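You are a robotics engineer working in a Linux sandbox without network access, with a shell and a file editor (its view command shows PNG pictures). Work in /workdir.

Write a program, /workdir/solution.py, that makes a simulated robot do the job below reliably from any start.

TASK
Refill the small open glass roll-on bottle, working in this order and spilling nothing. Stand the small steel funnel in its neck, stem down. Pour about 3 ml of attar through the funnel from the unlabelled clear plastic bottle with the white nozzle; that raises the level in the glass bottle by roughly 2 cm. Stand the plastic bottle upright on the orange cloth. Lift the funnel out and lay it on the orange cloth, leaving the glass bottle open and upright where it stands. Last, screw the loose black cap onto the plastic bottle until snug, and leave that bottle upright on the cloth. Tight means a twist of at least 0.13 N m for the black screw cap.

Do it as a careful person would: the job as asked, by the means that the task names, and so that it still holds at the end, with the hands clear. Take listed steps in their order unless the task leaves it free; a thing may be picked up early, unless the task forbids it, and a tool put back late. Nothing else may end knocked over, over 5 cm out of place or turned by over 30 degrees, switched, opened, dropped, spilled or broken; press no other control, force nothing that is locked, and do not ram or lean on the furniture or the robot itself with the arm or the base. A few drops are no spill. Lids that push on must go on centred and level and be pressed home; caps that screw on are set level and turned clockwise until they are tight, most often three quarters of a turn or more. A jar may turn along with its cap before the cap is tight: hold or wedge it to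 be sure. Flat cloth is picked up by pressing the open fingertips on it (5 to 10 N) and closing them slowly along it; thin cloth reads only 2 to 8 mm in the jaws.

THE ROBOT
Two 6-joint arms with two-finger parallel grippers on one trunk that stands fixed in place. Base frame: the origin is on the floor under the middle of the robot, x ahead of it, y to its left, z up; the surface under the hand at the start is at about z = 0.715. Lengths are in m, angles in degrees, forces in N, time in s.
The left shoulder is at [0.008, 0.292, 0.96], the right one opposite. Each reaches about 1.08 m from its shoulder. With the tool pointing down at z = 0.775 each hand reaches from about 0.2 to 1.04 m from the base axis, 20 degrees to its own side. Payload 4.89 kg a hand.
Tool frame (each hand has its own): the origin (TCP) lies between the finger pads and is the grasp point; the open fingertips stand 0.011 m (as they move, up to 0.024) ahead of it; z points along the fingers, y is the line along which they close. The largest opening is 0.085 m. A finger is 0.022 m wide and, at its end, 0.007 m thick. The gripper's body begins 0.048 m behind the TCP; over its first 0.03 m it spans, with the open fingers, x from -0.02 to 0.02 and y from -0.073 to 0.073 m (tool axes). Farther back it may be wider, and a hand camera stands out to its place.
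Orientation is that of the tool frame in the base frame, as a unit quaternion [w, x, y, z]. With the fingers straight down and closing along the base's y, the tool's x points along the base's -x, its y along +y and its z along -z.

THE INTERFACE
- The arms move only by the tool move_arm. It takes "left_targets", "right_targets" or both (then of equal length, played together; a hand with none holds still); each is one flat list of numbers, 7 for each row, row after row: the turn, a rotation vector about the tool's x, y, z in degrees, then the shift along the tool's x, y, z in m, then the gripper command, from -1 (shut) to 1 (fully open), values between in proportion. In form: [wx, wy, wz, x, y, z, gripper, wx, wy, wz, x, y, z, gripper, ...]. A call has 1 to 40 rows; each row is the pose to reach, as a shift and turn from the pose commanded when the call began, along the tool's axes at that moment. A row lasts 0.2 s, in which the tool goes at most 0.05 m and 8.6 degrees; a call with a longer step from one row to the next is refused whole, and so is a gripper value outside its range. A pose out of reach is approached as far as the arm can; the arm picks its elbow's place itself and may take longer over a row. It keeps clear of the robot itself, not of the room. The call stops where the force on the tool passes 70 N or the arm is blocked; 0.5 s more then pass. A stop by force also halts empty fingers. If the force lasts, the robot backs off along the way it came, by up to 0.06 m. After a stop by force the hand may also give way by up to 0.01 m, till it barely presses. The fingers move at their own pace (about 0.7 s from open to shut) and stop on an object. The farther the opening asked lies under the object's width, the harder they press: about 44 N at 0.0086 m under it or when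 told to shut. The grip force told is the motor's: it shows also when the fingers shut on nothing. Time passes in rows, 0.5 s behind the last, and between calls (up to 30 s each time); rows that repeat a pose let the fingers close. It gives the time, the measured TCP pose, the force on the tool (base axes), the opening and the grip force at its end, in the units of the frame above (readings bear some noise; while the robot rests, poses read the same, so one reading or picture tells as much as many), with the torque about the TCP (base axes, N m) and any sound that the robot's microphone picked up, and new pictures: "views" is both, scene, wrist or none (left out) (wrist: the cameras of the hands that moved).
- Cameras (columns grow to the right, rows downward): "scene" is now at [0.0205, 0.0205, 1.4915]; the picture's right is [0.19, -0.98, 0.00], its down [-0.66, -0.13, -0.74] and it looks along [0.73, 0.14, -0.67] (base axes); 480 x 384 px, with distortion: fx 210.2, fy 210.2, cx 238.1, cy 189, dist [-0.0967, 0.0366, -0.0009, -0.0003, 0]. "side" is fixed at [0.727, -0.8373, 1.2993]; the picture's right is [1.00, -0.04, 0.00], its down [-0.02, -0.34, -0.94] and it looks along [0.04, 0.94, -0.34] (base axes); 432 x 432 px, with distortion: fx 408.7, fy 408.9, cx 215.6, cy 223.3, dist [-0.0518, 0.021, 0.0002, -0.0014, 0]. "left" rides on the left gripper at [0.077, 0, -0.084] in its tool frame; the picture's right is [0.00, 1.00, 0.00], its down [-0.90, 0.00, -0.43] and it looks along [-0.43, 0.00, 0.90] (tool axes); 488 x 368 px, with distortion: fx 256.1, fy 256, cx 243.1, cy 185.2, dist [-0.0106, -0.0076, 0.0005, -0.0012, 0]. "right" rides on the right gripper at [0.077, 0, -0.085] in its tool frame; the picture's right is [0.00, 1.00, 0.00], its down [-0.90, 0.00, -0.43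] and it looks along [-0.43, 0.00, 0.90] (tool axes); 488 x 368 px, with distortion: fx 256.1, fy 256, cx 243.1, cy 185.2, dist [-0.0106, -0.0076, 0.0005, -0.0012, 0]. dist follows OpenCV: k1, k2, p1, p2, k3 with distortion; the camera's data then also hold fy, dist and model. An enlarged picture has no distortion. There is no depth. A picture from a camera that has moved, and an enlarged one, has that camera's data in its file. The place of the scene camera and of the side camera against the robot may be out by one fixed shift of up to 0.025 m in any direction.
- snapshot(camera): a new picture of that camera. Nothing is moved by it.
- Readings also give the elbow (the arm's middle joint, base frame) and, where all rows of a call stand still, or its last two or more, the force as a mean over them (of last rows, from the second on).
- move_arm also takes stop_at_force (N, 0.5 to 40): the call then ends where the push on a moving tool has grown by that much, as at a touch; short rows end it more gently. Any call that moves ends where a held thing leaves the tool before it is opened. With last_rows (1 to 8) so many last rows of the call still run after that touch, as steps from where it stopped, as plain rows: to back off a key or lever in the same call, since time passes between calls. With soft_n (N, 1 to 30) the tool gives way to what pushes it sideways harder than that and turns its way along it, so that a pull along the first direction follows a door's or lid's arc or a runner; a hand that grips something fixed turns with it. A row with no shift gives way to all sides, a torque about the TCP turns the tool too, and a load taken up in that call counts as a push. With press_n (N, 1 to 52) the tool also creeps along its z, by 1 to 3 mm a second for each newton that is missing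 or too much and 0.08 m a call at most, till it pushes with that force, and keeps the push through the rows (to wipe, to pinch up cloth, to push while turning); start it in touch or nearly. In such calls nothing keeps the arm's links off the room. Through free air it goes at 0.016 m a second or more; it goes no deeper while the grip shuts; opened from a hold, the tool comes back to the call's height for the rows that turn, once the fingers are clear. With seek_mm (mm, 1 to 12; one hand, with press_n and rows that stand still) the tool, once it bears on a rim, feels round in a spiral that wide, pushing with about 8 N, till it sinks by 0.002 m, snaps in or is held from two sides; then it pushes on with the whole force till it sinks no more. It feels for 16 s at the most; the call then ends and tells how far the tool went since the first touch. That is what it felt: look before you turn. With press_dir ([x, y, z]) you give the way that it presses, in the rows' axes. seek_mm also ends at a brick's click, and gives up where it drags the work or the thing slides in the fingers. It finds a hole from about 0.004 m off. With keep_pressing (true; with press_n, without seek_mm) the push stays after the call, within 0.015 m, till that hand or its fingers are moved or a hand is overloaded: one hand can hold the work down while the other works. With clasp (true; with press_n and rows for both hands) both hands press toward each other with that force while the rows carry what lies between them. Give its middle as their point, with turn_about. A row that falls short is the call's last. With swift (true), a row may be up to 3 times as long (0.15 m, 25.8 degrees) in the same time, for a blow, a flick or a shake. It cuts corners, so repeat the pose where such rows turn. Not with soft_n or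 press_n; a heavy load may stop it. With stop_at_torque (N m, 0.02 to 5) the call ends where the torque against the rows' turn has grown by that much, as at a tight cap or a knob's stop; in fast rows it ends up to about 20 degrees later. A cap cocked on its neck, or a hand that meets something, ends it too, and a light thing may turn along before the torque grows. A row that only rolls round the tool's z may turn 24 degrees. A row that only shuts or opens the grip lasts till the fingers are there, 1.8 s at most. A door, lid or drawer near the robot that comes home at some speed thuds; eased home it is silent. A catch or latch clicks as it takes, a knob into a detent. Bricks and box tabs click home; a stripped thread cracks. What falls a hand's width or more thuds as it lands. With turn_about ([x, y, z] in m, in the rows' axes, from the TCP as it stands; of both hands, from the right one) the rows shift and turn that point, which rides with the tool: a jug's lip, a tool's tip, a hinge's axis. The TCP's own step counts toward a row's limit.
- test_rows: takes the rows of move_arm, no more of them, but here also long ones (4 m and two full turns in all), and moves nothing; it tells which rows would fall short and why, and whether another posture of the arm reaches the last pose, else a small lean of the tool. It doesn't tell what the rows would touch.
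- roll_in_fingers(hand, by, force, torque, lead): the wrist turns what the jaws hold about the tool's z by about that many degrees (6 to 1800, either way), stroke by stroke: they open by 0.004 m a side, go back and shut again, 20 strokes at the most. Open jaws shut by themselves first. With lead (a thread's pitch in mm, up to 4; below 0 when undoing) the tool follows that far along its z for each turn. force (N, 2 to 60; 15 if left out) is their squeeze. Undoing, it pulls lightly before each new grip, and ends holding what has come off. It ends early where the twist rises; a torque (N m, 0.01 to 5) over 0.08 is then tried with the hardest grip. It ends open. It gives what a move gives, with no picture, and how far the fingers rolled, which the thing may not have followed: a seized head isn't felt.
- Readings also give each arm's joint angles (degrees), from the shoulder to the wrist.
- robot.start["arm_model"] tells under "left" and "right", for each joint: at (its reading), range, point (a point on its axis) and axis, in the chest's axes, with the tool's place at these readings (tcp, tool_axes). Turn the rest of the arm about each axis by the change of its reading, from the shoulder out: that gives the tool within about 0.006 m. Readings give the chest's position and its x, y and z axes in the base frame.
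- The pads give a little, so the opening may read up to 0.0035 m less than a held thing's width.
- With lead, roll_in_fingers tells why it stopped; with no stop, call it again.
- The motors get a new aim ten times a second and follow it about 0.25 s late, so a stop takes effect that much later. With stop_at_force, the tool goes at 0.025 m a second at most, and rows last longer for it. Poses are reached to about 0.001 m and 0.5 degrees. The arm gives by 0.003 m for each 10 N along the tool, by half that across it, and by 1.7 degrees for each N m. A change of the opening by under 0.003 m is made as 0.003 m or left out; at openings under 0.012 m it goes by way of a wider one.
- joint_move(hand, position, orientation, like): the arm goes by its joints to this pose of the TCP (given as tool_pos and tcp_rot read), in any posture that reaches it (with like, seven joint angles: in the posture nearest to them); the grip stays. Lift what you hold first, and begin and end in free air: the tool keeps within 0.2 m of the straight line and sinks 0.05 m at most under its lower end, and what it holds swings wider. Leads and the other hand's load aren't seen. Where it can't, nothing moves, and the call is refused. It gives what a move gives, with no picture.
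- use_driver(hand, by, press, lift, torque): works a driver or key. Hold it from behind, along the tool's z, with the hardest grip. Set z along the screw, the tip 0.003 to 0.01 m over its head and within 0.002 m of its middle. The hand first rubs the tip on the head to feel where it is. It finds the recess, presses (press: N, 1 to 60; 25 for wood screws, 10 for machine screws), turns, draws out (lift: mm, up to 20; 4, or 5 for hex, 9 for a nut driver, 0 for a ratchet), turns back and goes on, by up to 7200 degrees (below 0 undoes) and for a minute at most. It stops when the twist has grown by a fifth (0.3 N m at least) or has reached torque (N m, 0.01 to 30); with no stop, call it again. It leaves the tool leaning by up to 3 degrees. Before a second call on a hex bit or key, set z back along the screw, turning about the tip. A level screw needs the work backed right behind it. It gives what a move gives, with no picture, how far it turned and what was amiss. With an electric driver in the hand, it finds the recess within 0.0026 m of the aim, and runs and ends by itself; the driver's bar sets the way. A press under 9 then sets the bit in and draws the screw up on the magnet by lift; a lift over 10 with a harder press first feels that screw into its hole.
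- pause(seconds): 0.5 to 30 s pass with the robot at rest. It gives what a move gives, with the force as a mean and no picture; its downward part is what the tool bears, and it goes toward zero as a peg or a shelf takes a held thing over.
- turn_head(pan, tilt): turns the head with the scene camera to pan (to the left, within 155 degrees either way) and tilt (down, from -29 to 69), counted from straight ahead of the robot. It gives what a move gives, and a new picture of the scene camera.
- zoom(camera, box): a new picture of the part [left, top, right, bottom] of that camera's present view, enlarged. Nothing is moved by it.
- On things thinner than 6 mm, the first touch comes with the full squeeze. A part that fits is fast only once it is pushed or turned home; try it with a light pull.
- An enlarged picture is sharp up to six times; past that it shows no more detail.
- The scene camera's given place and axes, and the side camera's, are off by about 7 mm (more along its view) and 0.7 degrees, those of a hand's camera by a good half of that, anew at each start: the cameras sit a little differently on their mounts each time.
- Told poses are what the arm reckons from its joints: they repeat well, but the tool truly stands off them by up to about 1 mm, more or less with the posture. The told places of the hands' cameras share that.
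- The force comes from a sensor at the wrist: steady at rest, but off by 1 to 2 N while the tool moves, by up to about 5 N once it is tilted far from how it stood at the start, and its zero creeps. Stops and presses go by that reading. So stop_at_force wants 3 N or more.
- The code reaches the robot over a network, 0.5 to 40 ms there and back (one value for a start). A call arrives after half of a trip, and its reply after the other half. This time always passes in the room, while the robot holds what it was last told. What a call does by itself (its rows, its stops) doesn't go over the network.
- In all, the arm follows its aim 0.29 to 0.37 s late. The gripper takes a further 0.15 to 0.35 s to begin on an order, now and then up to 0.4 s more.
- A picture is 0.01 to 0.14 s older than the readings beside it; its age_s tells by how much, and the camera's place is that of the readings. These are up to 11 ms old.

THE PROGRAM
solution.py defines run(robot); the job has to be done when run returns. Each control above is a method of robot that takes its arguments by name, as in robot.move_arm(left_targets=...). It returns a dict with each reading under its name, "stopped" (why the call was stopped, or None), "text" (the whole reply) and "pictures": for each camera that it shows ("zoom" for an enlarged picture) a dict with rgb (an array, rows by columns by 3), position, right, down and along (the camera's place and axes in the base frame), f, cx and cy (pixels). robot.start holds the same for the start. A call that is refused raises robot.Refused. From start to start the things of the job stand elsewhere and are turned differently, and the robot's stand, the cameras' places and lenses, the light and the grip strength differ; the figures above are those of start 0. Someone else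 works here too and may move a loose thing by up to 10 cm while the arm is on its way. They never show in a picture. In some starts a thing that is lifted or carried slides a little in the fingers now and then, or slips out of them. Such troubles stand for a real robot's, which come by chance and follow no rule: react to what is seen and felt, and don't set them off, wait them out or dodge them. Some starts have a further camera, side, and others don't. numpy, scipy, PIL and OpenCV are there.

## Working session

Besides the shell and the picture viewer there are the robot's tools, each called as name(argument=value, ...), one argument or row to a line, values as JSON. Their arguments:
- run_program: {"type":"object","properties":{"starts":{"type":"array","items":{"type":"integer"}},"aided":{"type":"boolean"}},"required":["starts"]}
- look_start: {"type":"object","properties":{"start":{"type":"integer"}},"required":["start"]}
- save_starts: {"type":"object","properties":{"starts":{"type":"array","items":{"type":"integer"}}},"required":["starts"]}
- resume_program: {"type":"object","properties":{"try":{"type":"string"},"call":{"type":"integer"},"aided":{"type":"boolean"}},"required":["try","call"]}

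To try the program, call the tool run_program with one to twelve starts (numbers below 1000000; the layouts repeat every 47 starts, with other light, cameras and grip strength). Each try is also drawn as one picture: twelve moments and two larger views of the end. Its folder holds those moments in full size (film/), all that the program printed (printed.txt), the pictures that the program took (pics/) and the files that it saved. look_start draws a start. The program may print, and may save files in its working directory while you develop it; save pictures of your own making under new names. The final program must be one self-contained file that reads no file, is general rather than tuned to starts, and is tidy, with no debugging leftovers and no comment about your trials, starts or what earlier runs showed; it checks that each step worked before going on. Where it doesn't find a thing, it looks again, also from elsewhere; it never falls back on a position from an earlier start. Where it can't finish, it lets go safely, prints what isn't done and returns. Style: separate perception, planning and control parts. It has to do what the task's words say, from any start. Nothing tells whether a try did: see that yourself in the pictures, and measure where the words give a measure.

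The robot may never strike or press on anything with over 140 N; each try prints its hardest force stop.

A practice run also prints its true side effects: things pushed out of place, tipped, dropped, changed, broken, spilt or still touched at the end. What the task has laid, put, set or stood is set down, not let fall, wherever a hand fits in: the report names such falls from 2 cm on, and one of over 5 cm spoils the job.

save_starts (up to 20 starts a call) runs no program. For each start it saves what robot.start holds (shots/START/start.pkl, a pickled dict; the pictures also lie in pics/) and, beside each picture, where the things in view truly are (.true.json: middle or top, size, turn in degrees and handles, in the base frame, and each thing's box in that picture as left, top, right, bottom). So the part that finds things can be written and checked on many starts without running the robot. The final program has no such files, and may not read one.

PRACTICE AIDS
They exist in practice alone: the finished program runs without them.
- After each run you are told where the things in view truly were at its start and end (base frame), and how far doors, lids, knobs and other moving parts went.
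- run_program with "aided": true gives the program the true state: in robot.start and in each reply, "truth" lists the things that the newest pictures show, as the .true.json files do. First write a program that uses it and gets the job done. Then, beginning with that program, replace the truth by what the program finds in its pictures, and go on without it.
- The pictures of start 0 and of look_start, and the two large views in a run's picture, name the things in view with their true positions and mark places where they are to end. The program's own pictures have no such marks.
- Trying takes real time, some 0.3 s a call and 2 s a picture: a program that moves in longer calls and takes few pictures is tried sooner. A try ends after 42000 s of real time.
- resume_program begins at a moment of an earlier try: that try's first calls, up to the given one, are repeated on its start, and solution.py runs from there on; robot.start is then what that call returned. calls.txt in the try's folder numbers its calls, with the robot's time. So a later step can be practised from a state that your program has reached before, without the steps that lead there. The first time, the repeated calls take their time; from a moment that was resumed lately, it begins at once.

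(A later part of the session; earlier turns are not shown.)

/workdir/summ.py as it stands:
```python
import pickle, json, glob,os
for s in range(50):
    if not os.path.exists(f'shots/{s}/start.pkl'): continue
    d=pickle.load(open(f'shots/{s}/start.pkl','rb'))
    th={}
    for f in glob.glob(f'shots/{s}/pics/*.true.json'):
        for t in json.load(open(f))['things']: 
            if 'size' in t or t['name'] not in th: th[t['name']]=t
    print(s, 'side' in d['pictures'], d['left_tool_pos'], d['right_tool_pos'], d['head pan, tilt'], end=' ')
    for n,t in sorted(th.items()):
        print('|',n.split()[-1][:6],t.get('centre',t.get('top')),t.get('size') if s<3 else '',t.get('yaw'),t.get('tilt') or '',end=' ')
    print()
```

```bash
cd /workdir && cat solution.py | head -150; cat off.py t6.py; cat parts/dev.py
```

```text
"""Refill a roll-on bottle through a funnel, then cap the bottle that was poured from.

The parts are: geometry, perception (pictures to poses), planning (poses to safe paths),
control (paths to robot calls) and the job, which runs and checks the steps in their order.
"""
import itertools
import math

import cv2
import numpy as np
from scipy.optimize import least_squares, minimize
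from scipy.spatial.distance import cdist
from scipy.spatial.transform import Rotation

# ======================================================================================
# Geometry
# ======================================================================================

HANDS = ("left", "right")
UP = np.array([0.0, 0.0, 1.0])


class Trouble(Exception):
    """A step cannot go on as planned."""


def other(hand):
    return HANDS[hand == "left"]


def side_of(hand):
    return 1.0 if hand == "left" else -1.0


def norm(v):
    return math.sqrt(float(np.dot(v, v)))


def unit(v):
    return np.asarray(v, float) / norm(v)


def cross(a, b):
    return np.array([a[1] * b[2] - a[2] * b[1], a[2] * b[0] - a[0] * b[2], a[0] * b[1] - a[1] * b[0]])


def flat(v):
    return np.array([v[0], v[1], 0.0])


def spin(vector):
    """Rotation matrix of a rotation vector in radians."""
    return cv2.Rodrigues(np.array(vector, float))[0]


def turn(axis, degrees):
    return spin(unit(axis) * math.radians(degrees))


def angle_between(a, b):
    return math.degrees(math.atan2(norm(cross(a, b)), float(np.dot(a, b))))


def swing(a, b):
    """The shortest rotation that takes direction a to direction b."""
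    axis = cross(a, b)
    return turn(axis if norm(axis) > 1e-9 else across(a)[0], angle_between(a, b))


def across(axis):
    """Two unit vectors at right angles to the axis and to each other."""
    u = unit(cross(axis, (1.0, 0.0, 0.0) if abs(axis[0]) < 0.8 else (0.0, 1.0, 0.0)))
    return u, cross(unit(axis), u)


def heading(azimuth, elevation=0.0):
    a, e = math.radians(azimuth), math.radians(elevation)
    return np.array([math.cos(a) * math.cos(e), math.sin(a) * math.cos(e), math.sin(e)])


def azimuth_of(v):
    return math.degrees(math.atan2(v[1], v[0]))


def wrap(degrees):
    return (degrees + 180.0) % 360.0 - 180.0


class Pose:
    """A place p and a rotation matrix R. For a thing, p is its foot and z runs along its axis."""

    def __init__(self, p, R=np.eye(3)):
        self.p, self.R = np.array(p, float), np.array(R, float)

    def __mul__(self, inner):
        return Pose(self.at(inner.p), self.R @ inner.R)

    @property
    def z(self):
        return self.R[:, 2]

    @property
    def tilt(self):
        return angle_between(self.z, UP)

    def inv(self):
        return Pose(-self.R.T @ self.p, self.R.T)

    def at(self, points):
        return np.asarray(points, float) @ self.R.T + self.p

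    def local(self, points):
        return (np.asarray(points, float) - self.p) @ self.R

    def along(self, length):
        return self.p + length * self.z

    def shifted(self, v):
        return Pose(self.p + v, self.R)

    def raised(self, height):
        return self.shifted(height * UP)

    def turned(self, R, about):
        return Pose(about + R @ (self.p - about), R @ self.R)

    def rotvec(self):
        return Rotation.from_matrix(self.R).as_rotvec()

    def angle_to(self, goal):
        return math.degrees(math.acos(min(1.0, max(-1.0, (np.sum(self.R * goal.R) - 1) / 2))))

    def line_to(self, goal, step=0.02, degrees=6.0):
        """Evenly spaced poses from here (left out) to the goal."""
        count = max(1, math.ceil(max(norm(goal.p - self.p) / step, self.angle_to(goal) / degrees)))
        w = (self.inv() * goal).rotvec()
        return [Pose(self.p + t * (goal.p - self.p), self.R @ spin(t * w)) for t in np.arange(1, count + 1) / count]


def tool_axes(azimuth, pitch, roll=0.0):
    """Fingers swung up from straight down by pitch; roll 0 has the camera underneath, 180 on top."""
    return turn(UP, azimuth) @ turn((0, 1, 0), -pitch) @ np.diag([-1.0, 1.0, -1.0]) @ turn(UP, roll)


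# ======================================================================================
# Planning: kinematics and clearances
# ======================================================================================

FULL_OPENING = 0.085

import pickle,glob,time,sys,os
DEBUG=True
for f in sorted(glob.glob('src/[abc]*.py')): exec(compile(open(f).read(),f,'exec'))
def survey(s):
    f=glob.glob(f'runs/01[56]_start{s}/survey.pkl')[0]; S=pickle.load(open(f,'rb'))
    g={}
    for v in S['views']:
        g.setdefault((v['hand'],v['k']),[]).append(View(v['pic'],v['hand'],hands=[(Pose(*v['tool']),0.085)]))
    return S,list(g.values())
ALL=[0,18,2,10,11,12,14,15,25,26,28,32,39,42]
ALPHA,SG,KK,TOL=0.2,0.6,6,0.5
NAMES={GLASS:'roll-on bottle',FUNNEL:'small steel funnel',PLASTIC:'plain plastic bottle',CAP:'black screw cap'}
def calibrated(s):
    cal=pickle.load(open('cal.pkl','rb')); S,st=survey(s)
    for g,c in zip(st,cal[s][2]):
        for v in g: v.camera=Pose(*c)
    P=cal[s][1]; return S,[v for g in st for v in g],(P.min(0)+P.max(0))/2
exec(open('off.py').read())
import json
def layout(s):
    th={}
    for f in glob.glob(f'shots/{s}/pics/*.true.json'):
        for t in json.load(open(f))['things']: th.setdefault(t['name'],t)
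    C=np.array(th['orange cloth']['top']); things={}
    for sh in (GLASS,FUNNEL,PLASTIC): things[sh]=Pose([*th[NAMES[sh]]['centre'][:2],0.845])
    if s==18: things[FUNNEL]=FUNNEL.rested(leaning(-95,68),things[FUNNEL].p)
    things[CAP]=Pose(C+[-0.032,0.051,0])
    d=pickle.load(open(f'shots/{s}/start.pkl','rb')); limbs=[]
    for h in HANDS:
        q=d[h+'_tcp_rot']; T=Pose(d[h+'_tool_pos'],Rotation.from_quat([*q[1:],q[0]]).as_matrix())
        limbs.append(Limb(h,Arm(d,h),T.inv()*told_camera(d['pictures'][h]),False,0.085,NO_POINTS))
    return Planner(C+[-0.004,0.008,0],(0.125,0.195),things,C+np.array([[0.02+x,-0.006+y,z] for x in(-.006,.006) for y in (-.006,.006) for z in (.006,.014)])),limbs
def d(m):
    if not m: return 'NONE'
    z=m.pose.z; return '%s%s az%d p%d r%d m%.0f'%(m.limb.hand[0],'F' if m.limb.flipped else '',azimuth_of(z),angle_between(z,-UP),180*(m.pose.R[2,0]>0),m.merit)
if __name__=='__main__':
  for s in eval(sys.argv[1]):
   try:
    P,limbs=layout(s); t=time.time(); o=[]
    g=P.grasp(FUNNEL_GRIP,limbs,Planner.seating); o.append('F '+d(g))
    P=P.supposing({**P.things,FUNNEL:P.things[GLASS].raised(FUNNEL_SEAT)})
    g=P.grasp(POURING_GRIP,limbs,lambda p,l,i:best(p.pours(l,i))); o.append('P '+d(g))
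    ih=g.pose.inv()*P.things[PLASTIC]; Q=P.supposing(without(P.things,PLASTIC)); pr=Q.pours(g.limb,ih)[0]; o.append('pour az%d w%d'%(pr.azimuth,pr.way))
    limbs=[g.limb if l.hand==g.limb.hand else l for l in limbs]; H=[l for l in limbs if l.hand!=g.limb.hand][0]
    lk=Q.lookout(H,Q.things[GLASS].at(GLASS.surface[GLASS.surface[:,2]<0.04]),pr.postures,without(Q.things,GLASS),(22,30,15)); o.append('look '+d(lk))
    t1=time.time()
    m=Q.bottle_place(g.limb,ih,limbs); R=Q.supposing({**Q.things,PLASTIC:m.pose*ih})
    o.append('stand %s %s'%(((m.pose*ih).p-P.middle)[:2].round(2),d(m)))
    f=R.grasp(FUNNEL_GRIP,limbs,lambda p,l,i:best(p.layings(l,i,4))); o.append('out '+d(f)); ih=f.pose.inv()*R.things[FUNNEL]
    limbs=[f.limb if l.hand==f.limb.hand else l for l in limbs]
    R=R.supposing(without(R.things,FUNNEL)); m=R.funnel_place(f.limb,ih,limbs); o.append('lay t%d %s'%((m.pose*ih).tilt,d(m)))
    R=R.supposing({**R.things,FUNNEL:m.pose*ih}); c=R.cap_grasp(limbs); o.append('cap '+d(c))
    if c:
        k=R.supposing(without(R.things,CAP)).capping(c.limb,c.pose.inv()*R.things[CAP],R.holders([l for l in limbs if l.hand!=c.limb.hand][0])); o.append('hold az%d swing %d'%(azimuth_of(k.holder.pose.z),15*len(k.swing)-15))
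    print(s,'|'.join(o[:3]+o[4:]).replace(' r180','^').replace(' r0',''),'%.0fs'%(time.time()-t),flush=True)
   except Exception as e: print(s,'FAIL',o,repr(e))

import pickle, time
VERBOSE = False
def pose_of(r, h):
    q = r[h + '_tcp_rot']
    return Pose(r[h + '_tool_pos'], Rotation.from_quat([q[1], q[2], q[3], q[0]]).as_matrix())

class Dev:
    def __init__(self, robot):
        self.robot = robot; self.r = robot.start
        self.grip = {h: 1.0 for h in ('left', 'right')}
        self.cmd = {h: pose_of(self.r, h) for h in self.grip}
        self.log = []
    def truth(self, name, r=None):
        for t in (r or self.robot.start).get('truth', []):
            if t['name'] == name: return t
    def path(self, h, poses, grip=None, **kw):
        if grip is not None: self.grip[h] = grip
        while poses:
            part, poses = poses[:40], poses[40:]
            c = self.cmd[h].inv(); rows = []
            for P in part:
                D = c * P
                rows += list(np.degrees(Rotation.from_matrix(D.R).as_rotvec())) + list(D.p) + [self.grip[h]]
            self.r = self.robot.move_arm(**{h + '_targets': [float(x) for x in rows]}, **kw)
            self.cmd[h] = part[-1]
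            if self.r['stopped']:
                print('STOP', self.r['stopped']); self.cmd[h] = pose_of(self.r, h); break
        return self.r
    def go(self, h, P, grip=None, step=0.03, deg=7, hold=1, **kw):
        c = self.cmd[h]
        n = max(1, int(math.ceil(max(np.linalg.norm(P.p - c.p) / step, c.angle_to(P) / deg))))
        r = self.path(h, [c.blend(P, (i + 1) / n) for i in range(n)] + [P] * hold, grip, **kw)
        M = pose_of(r, h)
        if VERBOSE: print('go', h, 't', r['time'], 'err', ((M.p - P.p) * 1000).round(1), round(M.angle_to(P), 2), 'F', r[h + '_wrist_force'], 'open', r[h + '_opening'], r[h + '_grip_force'], r[h + '_joint angles'])
        return r
    def jump(self, h, P, q):
        qq = Rotation.from_matrix(P.R).as_quat()
        self.r = self.robot.joint_move(hand=h, position=[float(x) for x in P.p], orientation=[float(x) for x in (qq[3], qq[0], qq[1], qq[2])], like=[float(x) for x in np.insert(q, 2, 0)])
        self.cmd[h] = P
        M = pose_of(self.r, h)
        print('jump', h, 't', self.r['time'], 'err', ((M.p - P.p) * 1000).round(1), round(M.angle_to(P), 2), self.r[h + '_joint angles'], self.r['stopped'])
    def snap(self, cam):
        r = self.robot.snapshot(camera=cam); self.last = r
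        return r['pictures'][cam]
    def zoom_at(self, cam, pic, point, factor):
        v = np.asarray(point) - pic['position']
        u = np.array([v @ pic['right'], v @ pic['down']]) / (v @ pic['along']) * pic['f'] + [pic['cx'], pic['cy']]
        H, W = pic['rgb'].shape[:2]; w, h = W / factor, H / factor
        l = min(max(u[0] - w / 2, 0), W - w); t = min(max(u[1] - h / 2, 0), H - h)
        r = self.robot.zoom(camera=cam, box=[int(l), int(t), int(l + w), int(t + h)]); self.last = r
        return r['pictures']['zoom']
```

```bash
cd /workdir && ls runs | tail -40; ls runs/016_start2 runs/016_start2/pics | head -60; python summ.py | head -60
```

```text
004_start18
005_start3
006_start7
007_start7
008_start7
009_start7
010_start40
011_start40
012_start40
013_start40
014_start40
015_start0
015_start18
016_start10
016_start11
016_start12
016_start14
016_start15
016_start2
016_start25
016_start26
016_start28
016_start32
016_start39
016_start42
runs/016_start2:
calls.txt
film
film.png
pics
printed.txt
solution.py
survey.pkl

runs/016_start2/pics:
000_left.json
000_left.png
000_right.json
000_right.png
000_scene.json
000_scene.png
000_side.json
000_side.png
004_zoom.json
004_zoom.png
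005_zoom.json
005_zoom.png
007_zoom.json
007_zoom.png
008_zoom.json
008_zoom.png
011_zoom.json
011_zoom.png
012_zoom.json
012_zoom.png
013_zoom.json
013_zoom.png
014_zoom.json
014_zoom.png
018_zoom.json
018_zoom.png
019_zoom.json
019_zoom.png
021_zoom.json
021_zoom.png
022_zoom.json
022_zoom.png
025_zoom.json
025_zoom.png
026_zoom.json
026_zoom.png
027_zoom.json
027_zoom.png
028_zoom.json
028_zoom.png
0 True [0.4611, 0.11, 1.2119] [0.5008, -0.2513, 1.1432] [10.9, 41.8] | stand [0.971, -0.037, 0.78] [0.522, 0.316, 0.13] -90.0  | cloth [0.975, -0.045, 0.845] [0.32, 0.2] -90.0  | bottle [1.005, 0.009, 0.891] [0.046, 0.046, 0.092] -51.0  | bottle [0.918, -0.121, 0.878] [0.018, 0.018, 0.066] -180.0  | funnel [0.981, -0.125, 0.865] [0.041, 0.039, 0.04] 48.0  
1 True [0.4359, 0.1884, 1.2243] [0.5705, -0.3303, 1.1637] [3.2, 37.5] | button [0.84, -0.39, 0.813] None None  | stand [0.921, 0.013, 0.78] [0.522, 0.316, 0.13] -90.0  | cloth [0.925, 0.005, 0.845] [0.32, 0.2] -90.0  | bottle [0.962, 0.055, 0.891] [0.046, 0.046, 0.092] 84.0  | bottle [0.853, -0.08, 0.878] [0.018, 0.018, 0.066] -170.0  | beaker [0.64, -0.38, 0.744] [0.044, 0.044, 0.059] -90.0  | funnel [0.956, -0.164, 0.865] [0.041, 0.039, 0.04] -32.0 1 
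2 True [0.5203, 0.2091, 1.1899] [0.4385, -0.1808, 1.2397] [8.0, 46.6] | stand [0.921, -0.037, 0.78] [0.522, 0.316, 0.13] -90.0  | cloth [0.925, -0.045, 0.845] [0.32, 0.2] -90.0  | bottle [0.869, 0.087, 0.891] [0.046, 0.046, 0.092] -7.0  | bottle [0.852, 0.024, 0.878] [0.018, 0.018, 0.066] 179.0  | funnel [1.028, -0.051, 0.865] [0.041, 0.039, 0.04] 47.0  | nozzle [0.869, 0.087, 0.937] [0.02, 0.02, 0.022] -7.0  
3 True [0.4445, 0.1663, 1.2083] [0.502, -0.2486, 1.1614] [-2.9, 38.9] | stand [0.921, -0.037, 0.78]  -90.0  | cloth [0.925, -0.045, 0.845]  -90.0  | bottle [0.969, 0.043, 0.891]  -104.0  | bottle [0.901, -0.127, 0.878]  39.0  | funnel [0.848, -0.087, 0.865]  -16.0  
4 True [0.5273, 0.1899, 1.1473] [0.4437, -0.1682, 1.2128] [6.5, 36.1] | stand [0.921, 0.013, 0.78]  -90.0  | pen [0.614, 0.161, 0.719]  8.0 90 | cloth [0.925, 0.005, 0.845]  -90.0  | bottle [0.884, 0.143, 0.891]  49.0  | bottle [0.842, -0.031, 0.878]  57.0  | plug [0.605, 0.3, 0.725]  107.0 80 | funnel [0.993, -0.01, 0.865]  11.0  | nozzle [0.884, 0.143, 0.937]  49.0  
5 True [0.5199, 0.3503, 1.191] [0.5247, -0.1968, 1.2049] [-0.4, 35.8] | stand [0.921, 0.063, 0.78]  -90.0  | cloth [0.925, 0.055, 0.845]  -90.0  | bottle [0.912, 0.198, 0.891]  100.0  | bottle [0.838, 0.032, 0.878]  -99.0  | funnel [0.969, 0.105, 0.865]  93.0  
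6 True [0.503, 0.2459, 1.2157] [0.5134, -0.2246, 1.1535] [-6.8, 43.7] | stand [0.921, 0.013, 0.78]  -90.0  | cloth [0.925, 0.005, 0.845]  -90.0  | bottle [0.954, 0.152, 0.891]  -100.0  | bottle [0.87, -0.014, 0.878]  112.0  | funnel [0.849, -0.072, 0.865]  72.0  
7 True [0.4993, 0.255, 1.1756] [0.449, -0.1521, 1.2159] [-5.9, 45.6] | stand [0.871, 0.013, 0.78]  -90.0  | cloth [0.875, 0.005, 0.845]  -90.0  | bottle [0.911, 0.144, 0.891]  -1.0  | bottle [0.805, 0.044, 0.878]  -84.0  | funnel [0.927, -0.054, 0.865]  -47.0  
8 True [0.5204, 0.2074, 1.175] [0.4958, -0.2607, 1.2325] [11.4, 32.7] | stand [0.971, -0.037, 0.78]  -90.0  | cloth [0.975, -0.045, 0.845]  -90.0  | bottle [0.944, 0.074, 0.891]  -72.0  | bottle [0.889, 0.022, 0.878]  145.0  | funnel [0.96, -0.188, 0.865]  128.0  
9 True [0.4796, 0.2895, 1.1717] [0.5175, -0.2167, 1.2086] [3.9, 26.7] | stand [0.921, 0.063, 0.78]  -90.0  | cloth [0.925, 0.055, 0.845]  -90.0  | bottle [0.968, 0.115, 0.891]  -12.0  | bottle [0.848, 0.006, 0.878]  32.0  | funnel [1.019, -0.039, 0.865]  -51.0  
10 True [0.4895, 0.2737, 1.183] [0.4558, -0.1301, 1.2138] [-5.9, 33.6] | stand [0.921, 0.063, 0.78]  -90.0  | cloth [0.925, 0.055, 0.845]  -90.0  | bottle [0.9, 0.22, 0.89]  -107.0 1 | bottle [0.849, 0.119, 0.878]  72.0  | funnel [0.839, -0.09, 0.865]  -117.0  
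11 True [0.5402, 0.3146, 1.2146] [0.5823, -0.2033, 1.1511] [-2.0, 30.7] | stand [0.921, 0.013, 0.78]  -90.0  | cloth [0.925, 0.005, 0.845]  -90.0  | bottle [0.909, 0.161, 0.891]  41.0 2 | bottle [0.84, 0.123, 0.878]  82.0  | funnel [1.011, -0.036, 0.865]  79.0  | card [0.62, -0.14, 0.715]  -86.0  
12 True [0.4714, 0.3037, 1.2231] [0.5443, -0.1352, 1.152] [-5.3, 27.0] | stand [0.971, 0.063, 0.78]  -90.0  | cloth [0.975, 0.055, 0.845]  -90.0  | bottle [1.024, 0.185, 0.891]  135.0  | bottle [0.988, 0.109, 0.878]  119.0  | funnel [0.868, -0.077, 0.863]  -63.0 1 
13 True [0.4227, 0.215, 1.2484] [0.5303, -0.18, 1.1874] [-14.5, 41.2] | stand [0.921, -0.037, 0.78]  -90.0  | cloth [0.925, -0.045, 0.845]  -90.0  | bottle [0.944, 0.061, 0.891]  79.0  | bottle [0.871, -0.049, 0.878]  -119.0  | funnel [0.951, -0.204, 0.865]  60.0  
14 True [0.5286, 0.2711, 1.159] [0.4356, -0.1881, 1.2447] [-1.3, 46.7] | cap [0.77, 0.33, 0.808]  -87.0  | stand [0.871, -0.037, 0.78]  -90.0  | cap [0.59, 0.381, 0.73]  -90.0  | cloth [0.875, -0.045, 0.845]  -90.0  | bottle [0.877, 0.086, 0.891]  -149.0  | bottle [0.809, -0.052, 0.878]  100.0  | plug [0.596, 0.249, 0.725]  14.0 80 | funnel [0.778, 0.013, 0.865]  123.0  | dish [0.575, 0.255, 0.723]  -90.0  
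15 True [0.4592, 0.3219, 1.2157] [0.3823, -0.0674, 1.2239] [9.9, 43.5] | stand [0.971, 0.063, 0.78]  -90.0  | cloth [0.975, 0.055, 0.845]  -90.0  | bottle [1.005, 0.21, 0.891]  -35.0 4 | bottle [0.98, 0.125, 0.878]  -80.0  | funnel [0.924, 0.019, 0.865]  -52.0  
16 True [0.485, 0.2814, 1.2345] [0.4395, -0.1781, 1.2499] [1.8, 44.3] | stand [0.971, 0.013, 0.78]  -90.0  | cloth [0.975, 0.005, 0.845]  -90.0  | bottle [0.949, 0.14, 0.891]  172.0  | bottle [0.926, -0.005, 0.878]  -43.0  | funnel [0.878, -0.094, 0.863]  12.0 1 
17 True [0.5334, 0.1741, 1.1588] [0.5202, -0.2087, 1.1506] [2.8, 47.8] | stand [0.921, -0.037, 0.78]  -90.0  | cloth [0.925, -0.045, 0.845]  -90.0  | bottle [0.896, 0.077, 0.891]  -55.0  | bottle [0.864, -0.112, 0.878]  153.0  | plug [0.605, 0.25, 0.725]  107.0 80 | funnel [0.933, -0.195, 0.865]  -139.0  | card [0.62, -0.19, 0.715]  -86.0  | nozzle [0.896, 0.077, 0.937]  -55.0  
18 True [0.5064, 0.2407, 1.2141] [0.4434, -0.1689, 1.2103] [-10.6, 42.1] | stand [0.921, 0.013, 0.78]  -90.0  | cloth [0.925, 0.005, 0.845]  -90.0  | bottle [0.92, 0.09, 0.891]  -90.0  | bottle [0.903, -0.089, 0.878]  2.0  | funnel [0.809, -0.05, 0.854]  -133.0 71 
19 True [0.4341, 0.1901, 1.2497] [0.535, -0.168, 1.1577] [8.7, 35.4] | stand [0.921, 0.013, 0.78]  -90.0  | cloth [0.925, 0.005, 0.845]  -90.0  | bottle [0.879, 0.114, 0.891]  58.0  | bottle [0.851, 0.057, 0.878]  -17.0  | funnel [0.993, -0.14, 0.865]  -41.0  
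20 True [0.5301, 0.3319, 1.1748] [0.3772, -0.091, 1.2413] [-0.3, 37.0] | stand [0.921, 0.063, 0.78]  -90.0  | cloth [0.925, 0.055, 0.845]  -90.0  | bottle [0.929, 0.204, 0.891]  -32.0  | bottle [0.855, 0.034, 0.878]  -55.0  | funnel [1.02, 0.007, 0.865]  156.0  
21 True [0.4936, 0.2652, 1.1909] [0.4348, -0.1899, 1.2385] [6.6, 45.3] | stand [0.971, 0.013, 0.78]  -90.0  | cloth [0.975, 0.005, 0.845]  -90.0  | bottle [0.977, 0.118, 0.891]  84.0  | bottle [0.899, 0.022, 0.878]  -77.0  | funnel [0.922, -0.128, 0.865]  -150.0  
22 True [0.5359, 0.2961, 1.2178] [0.5135, -0.2258, 1.1922] [-0.7, 32.8] | stand [0.921, 0.063, 0.78]  -90.0  | cloth [0.925, 0.055, 0.845]  -90.0  | bottle [0.974, 0.116, 0.891]  27.0  | bottle [0.871, 0.012, 0.878]  143.0  | funnel [0.985, -0.071, 0.865]  -70.0  
23 True [0.5152, 0.2212, 1.2129] [0.4874, -0.2774, 1.2325] [-5.5, 29.6] | stand [0.921, -0.037, 0.78]  -90.0  | cloth [0.925, -0.045, 0.845]  -90.0  | bottle [0.967, 0.074, 0.891]  -96.0  | bottle [0.858, -0.092, 0.878]  145.0  | funnel [0.892, -0.169, 0.865]  -122.0  
24 True [0.5395, 0.2957, 1.2029] [0.3857, -0.6008, 1.1836] [2.7, 27.5] | stand [0.971, 0.013, 0.78]  -90.0  | cloth [0.975, 0.005, 0.845]  -90.0  | bottle [0.953, 0.131, 0.891]  111.0  | bottle [0.896, 0.046, 0.878]  40.0  | funnel [0.882, -0.163, 0.863]  114.0 1 
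25 True [0.5153, 0.2201, 1.2154] [0.5249, -0.1976, 1.1891] [3.1, 35.5] | stand [0.971, -0.037, 0.78]  -90.0  | cloth [0.975, -0.045, 0.845]  -90.0  | bottle [1.017, 0.018, 0.891]  33.0  | bottle [0.883, -0.057, 0.878]  -159.0 3 | funnel [0.886, -0.12, 0.865]  68.0  
26 True [0.4967, 0.2595, 1.1562] [0.5052, -0.2425, 1.1584] [2.9, 34.8] | stand [0.921, 0.013, 0.78]  -90.0  | cloth [0.925, 0.005, 0.845]  -90.0  | bottle [0.946, 0.106, 0.891]  -104.0  | bottle [0.869, -0.031, 0.878]  38.0  | plug [0.605, 0.3, 0.725]  107.0 80 | funnel [1.022, 0.104, 0.865]  66.0  
27 True [0.4763, 0.2953, 1.2213] [0.4361, -0.1854, 1.2513] [-2.9, 30.0] | stand [0.921, 0.063, 0.78]  -90.0  | cloth [0.925, 0.055, 0.845]  -90.0  | bottle [0.881, 0.167, 0.891]  -116.0  | bottle [0.862, 0.046, 0.878]  -132.0  | funnel [0.868, -0.017, 0.865]  169.0  
28 True [0.512, 0.2282, 1.1657] [0.5374, -0.1576, 1.1612] [-7.3, 35.6] | stand [0.971, 0.063, 0.78]  -90.0  | cloth [0.975, 0.055, 0.845]  -90.0  | bottle [0.955, 0.223, 0.89]  -33.0 2 | bottle [0.922, 0.057, 0.878]  -148.0  | funnel [1.046, -0.068, 0.865]  85.0  
29 True [0.483, 0.2847, 1.1449] [0.5199, -0.2096, 1.1964] [12.9, 30.0] | stand [0.921, 0.013, 0.78]  -90.0  | cap [0.6, 0.402, 0.73]  -90.0  | cloth [0.925, 0.005, 0.845]  -90.0  | bottle [0.954, 0.09, 0.891]  143.0  | bottle [0.872, 0.015, 0.878]  -42.0  | plug [0.637, 0.323, 0.725]  81.0 80 | funnel [0.823, -0.075, 0.864]  -90.0 1 | dish [0.625, 0.305, 0.723]  -90.0  
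30 True [0.5116, 0.229, 1.1587] [0.4505, -0.1479, 1.2446] [4.9, 40.3] | stand [0.921, 0.013, 0.78]  -90.0  | cloth [0.925, 0.005, 0.845]  -90.0  | bottle [0.901, 0.163, 0.891]  71.0 2 | bottle [0.84, -0.025, 0.878]  44.0  | funnel [1.016, -0.148, 0.865]  -96.0  
31 True [0.503, 0.2477, 1.2217] [0.4593, -0.1185, 1.1889] [4.8, 49.9] | stand [0.871, 0.063, 0.78]  -90.0  | cloth [0.875, 0.055, 0.845]  -90.0  | bottle [0.908, 0.163, 0.891]  -1.0  | bottle [0.797, 0.14, 0.878]  -118.0  | funnel [0.933, -0.062, 0.865]  -25.0  
32 True [0.4352, 0.188, 1.2484] [0.5295, -0.1835, 1.1621] [-14.6, 48.1] | stand [0.971, -0.037, 0.78]  -90.0  | cloth [0.975, -0.045, 0.845]  -90.0  | bottle [0.946, 0.073, 0.891]  113.0  | bottle [0.899, -0.039, 0.878]  94.0  | funnel [1.061, -0.21, 0.865]  -43.0 1 
33 True [0.5123, 0.2265, 1.1694] [0.4511, -0.1468, 1.1968] [6.3, 49.5] | stand [0.921, 0.013, 0.78]  -90.0  | cloth [0.925, 0.005, 0.845]  -90.0  | bottle [0.876, 0.118, 0.891]  -98.0  | bottle [0.849, -0.042, 0.878]  -109.0  | funnel [0.995, -0.079, 0.865]  -155.0  | nozzle [0.876, 0.118, 0.937]  -98.0  
34 True [0.5501, 0.2533, 1.1974] [0.5202, -0.2087, 1.212] [2.1, 28.8] | stand [0.971, 0.013, 0.78]  -90.0  | cloth [0.975, 0.005, 0.845]  -90.0  | bottle [1.025, 0.108, 0.891]  -47.0  | bottle [0.954, -0.043, 0.878]  173.0  | funnel [0.964, -0.151, 0.865]  146.0  
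35 True [0.5061, 0.2408, 1.1655] [0.5265, -0.1934, 1.1789] [0.0, 46.1] | stand [0.921, 0.063, 0.78]  -90.0  | cloth [0.925, 0.055, 0.845]  -90.0  | bottle [0.88, 0.173, 0.891]  -128.0  | bottle [0.836, 0.012, 0.878]  -88.0  | funnel [1.011, 0.065, 0.865]  -61.0  | nozzle [0.88, 0.173, 0.937]  -128.0  
36 True [0.5356, 0.2597, 1.1741] [0.5178, -0.2151, 1.1978] [6.5, 47.7] | stand [0.921, 0.013, 0.78]  -90.0  | cloth [0.925, 0.005, 0.845]  -90.0  | bottle [0.961, 0.107, 0.891]  168.0  | bottle [0.841, -0.012, 0.878]  145.0  | funnel [1.009, 0.011, 0.865]  136.0  
37 True [0.5064, 0.24, 1.164] [0.4887, -0.2745, 1.2092] [9.4, 48.9] | stand [0.871, -0.037, 0.78]  -90.0  | cap [0.55, 0.352, 0.73]  -90.0  | cloth [0.875, -0.045, 0.845]  -90.0  | bottle [0.909, 0.038, 0.891]  168.0  | bottle [0.834, -0.084, 0.878]  -68.0  | plug [0.596, 0.249, 0.725]  14.0 80 | funnel [0.889, -0.153, 0.865]  -100.0  
38 True [0.5128, 0.2266, 1.1491] [0.5076, -0.2371, 1.1642] [2.6, 37.2] | stand [0.921, -0.037, 0.78]  -90.0  | cap [0.6, 0.352, 0.73]  -90.0  | cloth [0.925, -0.045, 0.845]  -90.0  | bottle [0.954, 0.124, 0.89]  -69.0 4 | bottle [0.846, -0.011, 0.878]  157.0  | plug [0.646, 0.249, 0.725]  14.0 80 | funnel [1.01, -0.101, 0.865]  -95.0  | dish [0.625, 0.255, 0.723]  -90.0  
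39 True [0.5051, 0.2428, 1.2348] [0.4433, -0.1672, 1.2471] [8.2, 31.5] | stand [0.921, -0.037, 0.78]  -90.0  | cloth [0.925, -0.045, 0.845]  -90.0  | bottle [0.948, 0.12, 0.89]  -173.0 3 | bottle [0.896, 0.052, 0.878]  -140.0  | funnel [0.866, -0.09, 0.865]  76.0  
40 True [0.4405, 0.1761, 1.2208] [0.5314, -0.1775, 1.1728] [-1.9, 45.5] | stand [0.871, 0.013, 0.78]  -90.0  | cloth [0.875, 0.005, 0.845]  -90.0  | bottle [0.881, 0.14, 0.891]  -122.0  | bottle [0.805, -0.015, 0.878]  -112.0  | funnel [0.937, -0.135, 0.865]  109.0  
41 True [0.5702, 0.3233, 1.1523] [0.4602, -0.1146, 1.2072] [-9.7, 43.2] | cap [0.82, 0.38, 0.808]  -87.0  | stand [0.921, 0.013, 0.78]  -90.0  | cap [0.61, 0.431, 0.73]  -90.0  | cloth [0.925, 0.005, 0.845]  -90.0  | bottle [0.875, 0.172, 0.891]  -173.0 1 | bottle [0.839, 0.064, 0.878]  -129.0  | plug [0.646, 0.299, 0.725]  14.0 80 | funnel [1.025, -0.09, 0.865]  -119.0  | dish [0.625, 0.305, 0.723]  -90.0  | nozzle [0.875, 0.173, 0.937]  -173.0 1 
42 True [0.453, 0.1428, 1.2183] [0.5102, -0.2318, 1.1602] [-15.4, 45.0] | stand [0.871, -0.037, 0.78]  -90.0  | cloth [0.875, -0.045, 0.845]  -90.0  | bottle [0.823, 0.063, 0.891]  -17.0  | bottle [0.804, -0.095, 0.878]  16.0  | funnel [0.938, 0.061, 0.865]  1.0  
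43 True [0.4756, 0.2961, 1.2084] [0.5327, -0.1738, 1.1855] [16.0, 43.5] | stand [0.871, 0.063, 0.78]  -90.0  | cloth [0.875, 0.055, 0.845]  -90.0  | bottle [0.924, 0.18, 0.891]  -138.0  | bottle [0.831, 0.16, 0.878]  -73.0  | funnel [0.964, 0.035, 0.865]  3.0  
44 True [0.4475, 0.1571, 1.2202] [0.5145, -0.2228, 1.1785] [-4.2, 45.5] | stand [0.921, 0.013, 0.78]  -90.0  | cloth [0.925, 0.005, 0.845]  -90.0  | bottle [0.922, 0.12, 0.891]  44.0  | bottle [0.895, -0.001, 0.878]  61.0  | funnel [0.946, -0.147, 0.865]  86.0  
45 True [0.4418, 0.1734, 1.2495] [0.5038, -0.2455, 1.1421] [-7.5, 28.8] | stand [0.921, 0.063, 0.78]  -90.0  | cloth [0.925, 0.055, 0.845]  -90.0  | bottle [0.947, 0.148, 0.891]  -162.0  | bottle [0.873, -0.04, 0.878]  62.0  | beaker [0.64, -0.33, 0.744]  -90.0  | funnel [1.01, -0.057, 0.865]  -173.0  | card [0.63, -0.19, 0.715]  -95.0  
46 True [0.5099, 0.2314, 1.1663] [0.4652, -0.0938, 1.1906] [-5.1, 40.2] | stand [0.871, 0.063, 0.78]  -90.0  | cloth [0.875, 0.055, 0.845]  -90.0  | bottle [0.882, 0.178, 0.891]  16.0  | bottle [0.834, 0.054, 0.878]  86.0  | funnel [0.952, -0.045, 0.865]  -49.0  | nozzle [0.882, 0.178, 0.937]  16.0  
47 True [0.461, 0.1101, 1.1901] [0.484, -0.2817, 1.2362] [-15.7, 39.7] | stand [0.971, -0.037, 0.78]  -90.0  | cloth [0.975, -0.045, 0.845]  -90.0  | bottle [1.005, 0.009, 0.891]  -51.0  | bottle [0.918, -0.121, 0.878]  -180.0  | funnel [0.981, -0.125, 0.865]  48.0  
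48 True [0.523, 0.2014, 1.1628] [0.4483, -0.1554, 1.2262] [-6.8, 46.2] | stand [0.921, 0.013, 0.78]  -90.0  | cloth [0.925, 0.005, 0.845]  -90.0  | bottle [0.962, 0.055, 0.891]  84.0  | bottle [0.853, -0.08, 0.878]  -170.0  | funnel [0.956, -0.164, 0.865]  -32.0 1 
49 True [0.4309, 0.1975, 1.2326] [0.4567, -0.1279, 1.2183] [4.2, 29.2] | stand [0.921, -0.037, 0.78]  -90.0  | cloth [0.925, -0.045, 0.845]  -90.0  | bottle [0.869, 0.087, 0.891]  -7.0  | bottle [0.852, 0.024, 0.878]  179.0  | funnel [1.028, -0.051, 0.865]  47.0  
```

View /workdir/start0/pics/000_scene.png

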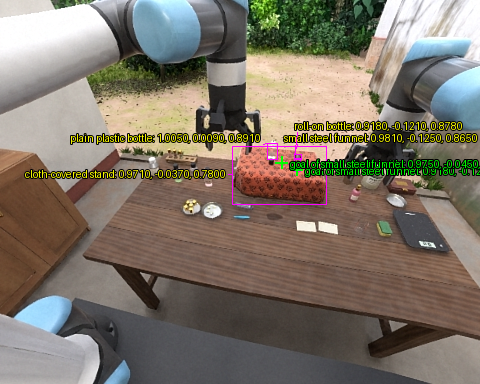

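```bash
cd /workdir && cat collect.py; echo ------; cat e3.py; echo -----; cat e4.py; echo ------; cat e6.py; echo -----; cat e9.py; cat runs/016_start2/calls.txt | head -12
```

```text
import pickle
def pose_of(r, h):
    q = r[h + '_tcp_rot']
    return Pose(r[h + '_tool_pos'], Rotation.from_quat([q[1], q[2], q[3], q[0]]).as_matrix())
def cam_of(p):
    return Pose(p['position'], Rotation.from_matrix(np.column_stack([p['right'], p['down'], p['along']])).as_matrix())
def look_pose(mount, target, azimuth, elevation, distance, roll, lean=16):
    ray = heading(azimuth, -elevation)
    right = heading(azimuth + 90)
    R = turn(ray, roll) @ turn(right, -lean) @ np.column_stack([right, cross(ray, right), ray])
    return Pose(target - distance * ray, R) * mount.inv()
def run(robot):
    st = robot.start; A = {h: Arm(st, h) for h in HANDS}
    cmd = {h: pose_of(st, h) for h in HANDS}; home = dict(cmd)
    mount = {h: cmd[h].inv() * cam_of(st['pictures'][h]) for h in HANDS}
    C = np.array([t for t in st['truth'] if t['name'] == 'orange cloth'][0]['top']) + np.append(np.random.default_rng(int(st['left_tool_pos'][0]*1e4)).uniform(-0.015, 0.015, 2), 0)
    def go(h, P):
        q0, q1 = A[h].solve(cmd[h], False), A[h].solve(P, False)
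        P0 = cmd[h]; n = int(max(np.abs(q1 - q0).max() / 4.5, norm(P.p - P0.p) / 0.025)) + 2
        poses = [A[h].forward(q0 + (q1 - q0) * t)[0] for t in np.arange(1, n + 1) / n] + [P]
        while poses:
            part, poses = poses[:40], poses[40:]; rows = []
            for Q in part:
                D = cmd[h].inv() * Q; rows += [*np.degrees(D.rotvec()), *D.p, 1.0]
            r = robot.move_arm(**{h + '_targets': [float(x) for x in rows]}); cmd[h] = part[-1]
        e = norm(pose_of(r, h).p - P.p)
        if e > 0.002 or r['stopped']: print('short', e, r['text'][-200:])
        return r
    views = []; truth = {}
    corners = np.array([C + [x, y, z] for x in (-0.13, 0.13) for y in (-0.22, 0.22) for z in (0, 0.07)])
    for h in HANDS:
        s = side_of(h); p0 = st['pictures'][h]
        go(other(h), Pose([0.5, -s * 0.35, 1.2], tool_axes(0, 0)))
        for k, (a, e, d, roll) in enumerate(((50, 45, 0.36, 0), (10, 38, 0.36, 0), (30, 55, 0.36, 80))):
            P = look_pose(mount[h], C, -s * a, e, d, -s * roll)
            if A[h].solve(P, False) is None: print('no ik', h, k); continue
            r = go(h, P); T = pose_of(r, h)
            v = (T * mount[h]).local(corners); u = v[:, :2] / v[:, 2:] * p0['f'] + [p0['cx'], p0['cy']]
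            H, W = p0['rgb'].shape[:2]; lo = np.maximum(u.min(0), 0); hi = np.minimum(u.max(0), [W, H * 0.75])
            size = np.array([W, H]) / 2
            n = np.ceil((hi - lo) / size - 0.25).astype(int)
            for i in range(n[0]):
                for j in range(n[1]):
                    c = lo + (hi - lo) * (np.array([i, j]) + 0.5) / n
                    tl = np.clip(c - size / 2, 0, np.array([W, H]) - size).astype(int)
                    z = robot.zoom(camera=h, box=[int(tl[0]), int(tl[1]), int(tl[0] + size[0]), int(tl[1] + size[1])])
                    views.append(dict(hand=h, k=k, tool=(T.p, T.R), pic=z['pictures']['zoom']))
                    for t in z['truth']:
                        if t['name'] not in truth or ('centre' in t and norm(t['centre'] - C) < norm(truth[t['name']]['centre'] - C)): truth[t['name']] = t
    pickle.dump(dict(views=views, truth=truth, start=st, C=C), open('survey.pkl', 'wb'))
    print(len(views))
------
def gcmd(w): return w / 0.0425 - 1
def run(robot):
    d = Dev(robot); A = {h: Arm(robot.start, h) for h in ('left', 'right')}
    g = np.array(d.truth('roll-on bottle')['centre']); f = np.array(d.truth('small steel funnel')['centre']); b = np.array(d.truth('plain plastic bottle')['centre'])
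    g[2] = f[2] = b[2] = 0.845
    R = tool_axes(15, 45, 0)
    G = Pose(f + [0, 0, 0.039] - R[:, 2] * 0.008, R)
    L = Pose(g + [-0.12, 0.17, 0.13], tool_axes(-50, 45, 0))
    d.go('left', L, grip=1)
    d.go('right', G.shifted([-0.03, 0, 0.1]), grip=gcmd(0.06))
    d.go('right', G, step=0.015)
    pl = d.snap('left'); pr = d.snap('right')
    d.zoom_at('right', pr, f + [0, 0, 0.02], 3)
    d.go('right', G, grip=gcmd(0.034), hold=5)
    d.zoom_at('right', pr, f + [0, 0, 0.02], 3)
    d.go('right', G.shifted([0, 0, 0.1]), step=0.015)
    pr = d.snap('right'); print(d.truth('small steel funnel', d.last))
    d.zoom_at('right', pr, f + [0, 0, 0.12], 3)
    I = G.shifted(g - f + [0, 0, 0.066])
    d.go('right', I.shifted([0, 0, 0.03]))
    d.go('right', I.shifted([0, 0, 0.004]), step=0.01)
    pr = d.snap('right'); print(d.truth('small steel funnel', d.last))
    d.zoom_at('right', pr, g + [0, 0, 0.07], 4)
    d.zoom_at('left', pl, g + [0, 0, 0.07], 6)
    d.go('right', I.shifted([0, 0, -0.016]), step=0.004, stop_at_force=3)
    pr = d.snap('right'); print(d.truth('small steel funnel', d.last), d.truth('roll-on bottle', d.last))
    d.zoom_at('right', pr, g + [0, 0, 0.07], 4)
    d.zoom_at('left', pl, g + [0, 0, 0.07], 6)
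    d.go('right', d.cmd['right'], grip=gcmd(0.06), hold=4)
    d.zoom_at('left', pl, g + [0, 0, 0.07], 6); print(d.truth('small steel funnel', d.last), d.truth('roll-on bottle', d.last))
    d.go('right', d.cmd['right'].shifted(-R[:, 2] * 0.06), step=0.015)
    W = Pose(g + [-0.06, -0.12, 0.1], tool_axes(60, 40, 0))
    print(A['right'].solve(W, False))
    d.go('right', W, grip=1)
    pr = d.snap('right')
    d.zoom_at('right', pr, g + [0, 0, 0.05], 3)
    # bottle
    RB = tool_axes(-15, 80, 180)
    B = Pose(b + [0, 0, 0.042] - RB[:, 2] * 0.005, RB)
    pre = B.shifted(-RB[:, 2] * 0.08 + [0, 0, 0.15])
    d.go('left', d.cmd['left'].shifted([0, 0.05, 0.15]))
    d.jump('left', pre, A['left'].solve(pre, True)[0])
    d.go('left', B.shifted(-RB[:, 2] * 0.08))
    d.go('left', B, step=0.015)
    d.snap('left')
    d.go('left', B, grip=gcmd(0.040), hold=5)
    d.go('left', B.shifted([0, 0, 0.05]), step=0.015)
    d.snap('left'); print(d.truth('plain plastic bottle', d.last))
    tip = B.local(b + [0, 0, 0.103])
    def pour(a, above):
        Q = turn(heading(-15), a) @ RB
        return Pose(g + [0, 0, 0.088 + above] - Q @ tip, Q)
    d.path('left', [d.cmd['left'].blend(pour(60, 0.06), t) for t in np.linspace(0.1, 1, 10)])
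    d.path('left', [pour(60 + 25 * t, 0.06 - 0.045 * t) for t in np.linspace(0.1, 1, 10)])
    d.snap('left'); d.snap('side')
    for a in range(88, 112, 2):
        r = d.go('left', pour(a, 0.012), hold=1)
        d.zoom_at('right', pr, g + [0, 0, 0.055], 2.5)
-----
def gcmd(w): return w / 0.0425 - 1
def run(robot):
    d = Dev(robot); pass
    g = np.array([0.805, 0.044, 0.845]); b = np.array([0.911, 0.144, 0.845])
    RB = tool_axes(-15, 80, 180)
    B = Pose(b + [0, 0, 0.042] - RB[:, 2] * 0.005, RB)
    d.grip['left'] = gcmd(0.040)
    tip = B.local(b + [0, 0, 0.103])
    def pour(a, above):
        Q = turn(heading(-15), a) @ RB
        return Pose(g + [0, 0, 0.088 + above] - Q @ tip, Q)
    d.cmd['left'] = pour(110, 0.012)
    pr = d.snap('right'); pl = d.snap('left')
    for a in (110, 112, 114, 118, 100):
        r = d.go('left', pour(a, 0.012), hold=1)
        for k in range(3):
            d.zoom_at('right', pr, g + [0, 0, 0.035], 4)
            if k == 1: d.zoom_at('left', pl, g + [0, 0, 0.09], 3)
            print(a, robot.pause(seconds=1)['time'])
------
def gcmd(w): return w / 0.0425 - 1
def run(robot):
    d = Dev(robot); d.grip = {'right': gcmd(0.02), 'left': gcmd(0.038)}
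    b2 = np.array([0.87, 0.07, 0.845]); pl = d.snap('left')
    def show(tag, r, pic=True):
        ts = []
        if pic:
            d.zoom_at('left', pl, b2 + [0, 0, 0.095], 2.5)
            ts = [(t['centre'], t['yaw'], t['tilt']) for t in d.last['truth'] if t['name'] in ('black screw cap',) and abs(t['centre'][1] - b2[1]) < 0.1]
        print(tag, r['right_tool_pos'], r['right_wrist_force'], r['right_moment'], r['left_wrist_force'], r['left_moment'], ts, r.get('sound', ''))
    C = d.cmd['right'].shifted([0, 0.0007, 0])
    d.go('right', C.shifted([0, 0, -0.011]), step=0.004)
    show('s', robot.pause(seconds=0.5), False)
    for k in range(12, 32, 2):
        r = d.go('right', C.shifted([0, 0, -0.001 * k]), hold=2)
        show(k, r)
        if r['right_wrist_force'][2] > 12: break
    axis = b2 + [0, 0, 0.1]
    for k in range(4):
        S0 = d.cmd['right']
        r = d.path('right', [S0.turned(turn(UP, -a), axis) for a in (5, 10, 15, 15, 15)])
        show('turn', r)
-----
def gcmd(w): return w / 0.0425 - 1
def run(robot):
    d = Dev(robot); d.grip = {'right': gcmd(0.038), 'left': gcmd(0.038)}
    b3 = np.array([0.797, -0.007, 0.923])
    pl = d.snap('left')
    def show(tag, r):
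        d.zoom_at('left', pl, b3 + [0, 0, 0.095], 2.5)
        ts = {t['name'][0]: t for t in d.last['truth'] if t['name'] in ('black screw cap', 'plain plastic bottle') and abs(t['centre'][1] - b3[1]) < 0.1}
        print(tag, r['right_joint angles'][-1], r['right_wrist_force'], r['right_moment'][2], r['left_moment'][2], r['right_grip_force'], 'dz', round(ts['b']['centre'][2] - ts['p']['centre'][2], 3), 'cap', ts['b']['yaw'], 'bot', ts['p']['yaw'], [l for l in r['text'].split('\n') if not l.startswith(('left', 'right', 'chest', 'head', 'time'))])
    show('s', robot.pause(seconds=1))
    for w in (0.021, 0.0):
        S = d.cmd['right']
        d.go('right', Pose(S.p, S.R @ turn(UP, -90)), grip=gcmd(0.04))
        d.go('right', d.cmd['right'], grip=gcmd(w), hold=3)
        show('shut', robot.pause(seconds=1))
        for k in range(9):
            S = d.cmd['right']
            show(k, d.go('right', Pose(S.p, S.R @ turn(UP, 15)), hold=3))
        d.go('right', d.cmd['right'], grip=gcmd(0.04), hold=3)
        show('open', robot.pause(seconds=1))
1 2.6 s move_arm
2 6.6 s move_arm
3 6.6 s zoom
4 6.6 s zoom
5 9.8 s move_arm
6 9.8 s zoom
7 9.8 s zoom
8 13.2 s move_arm
9 13.2 s zoom
10 13.3 s zoom
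11 13.3 s zoom
12 13.3 s zoom
```

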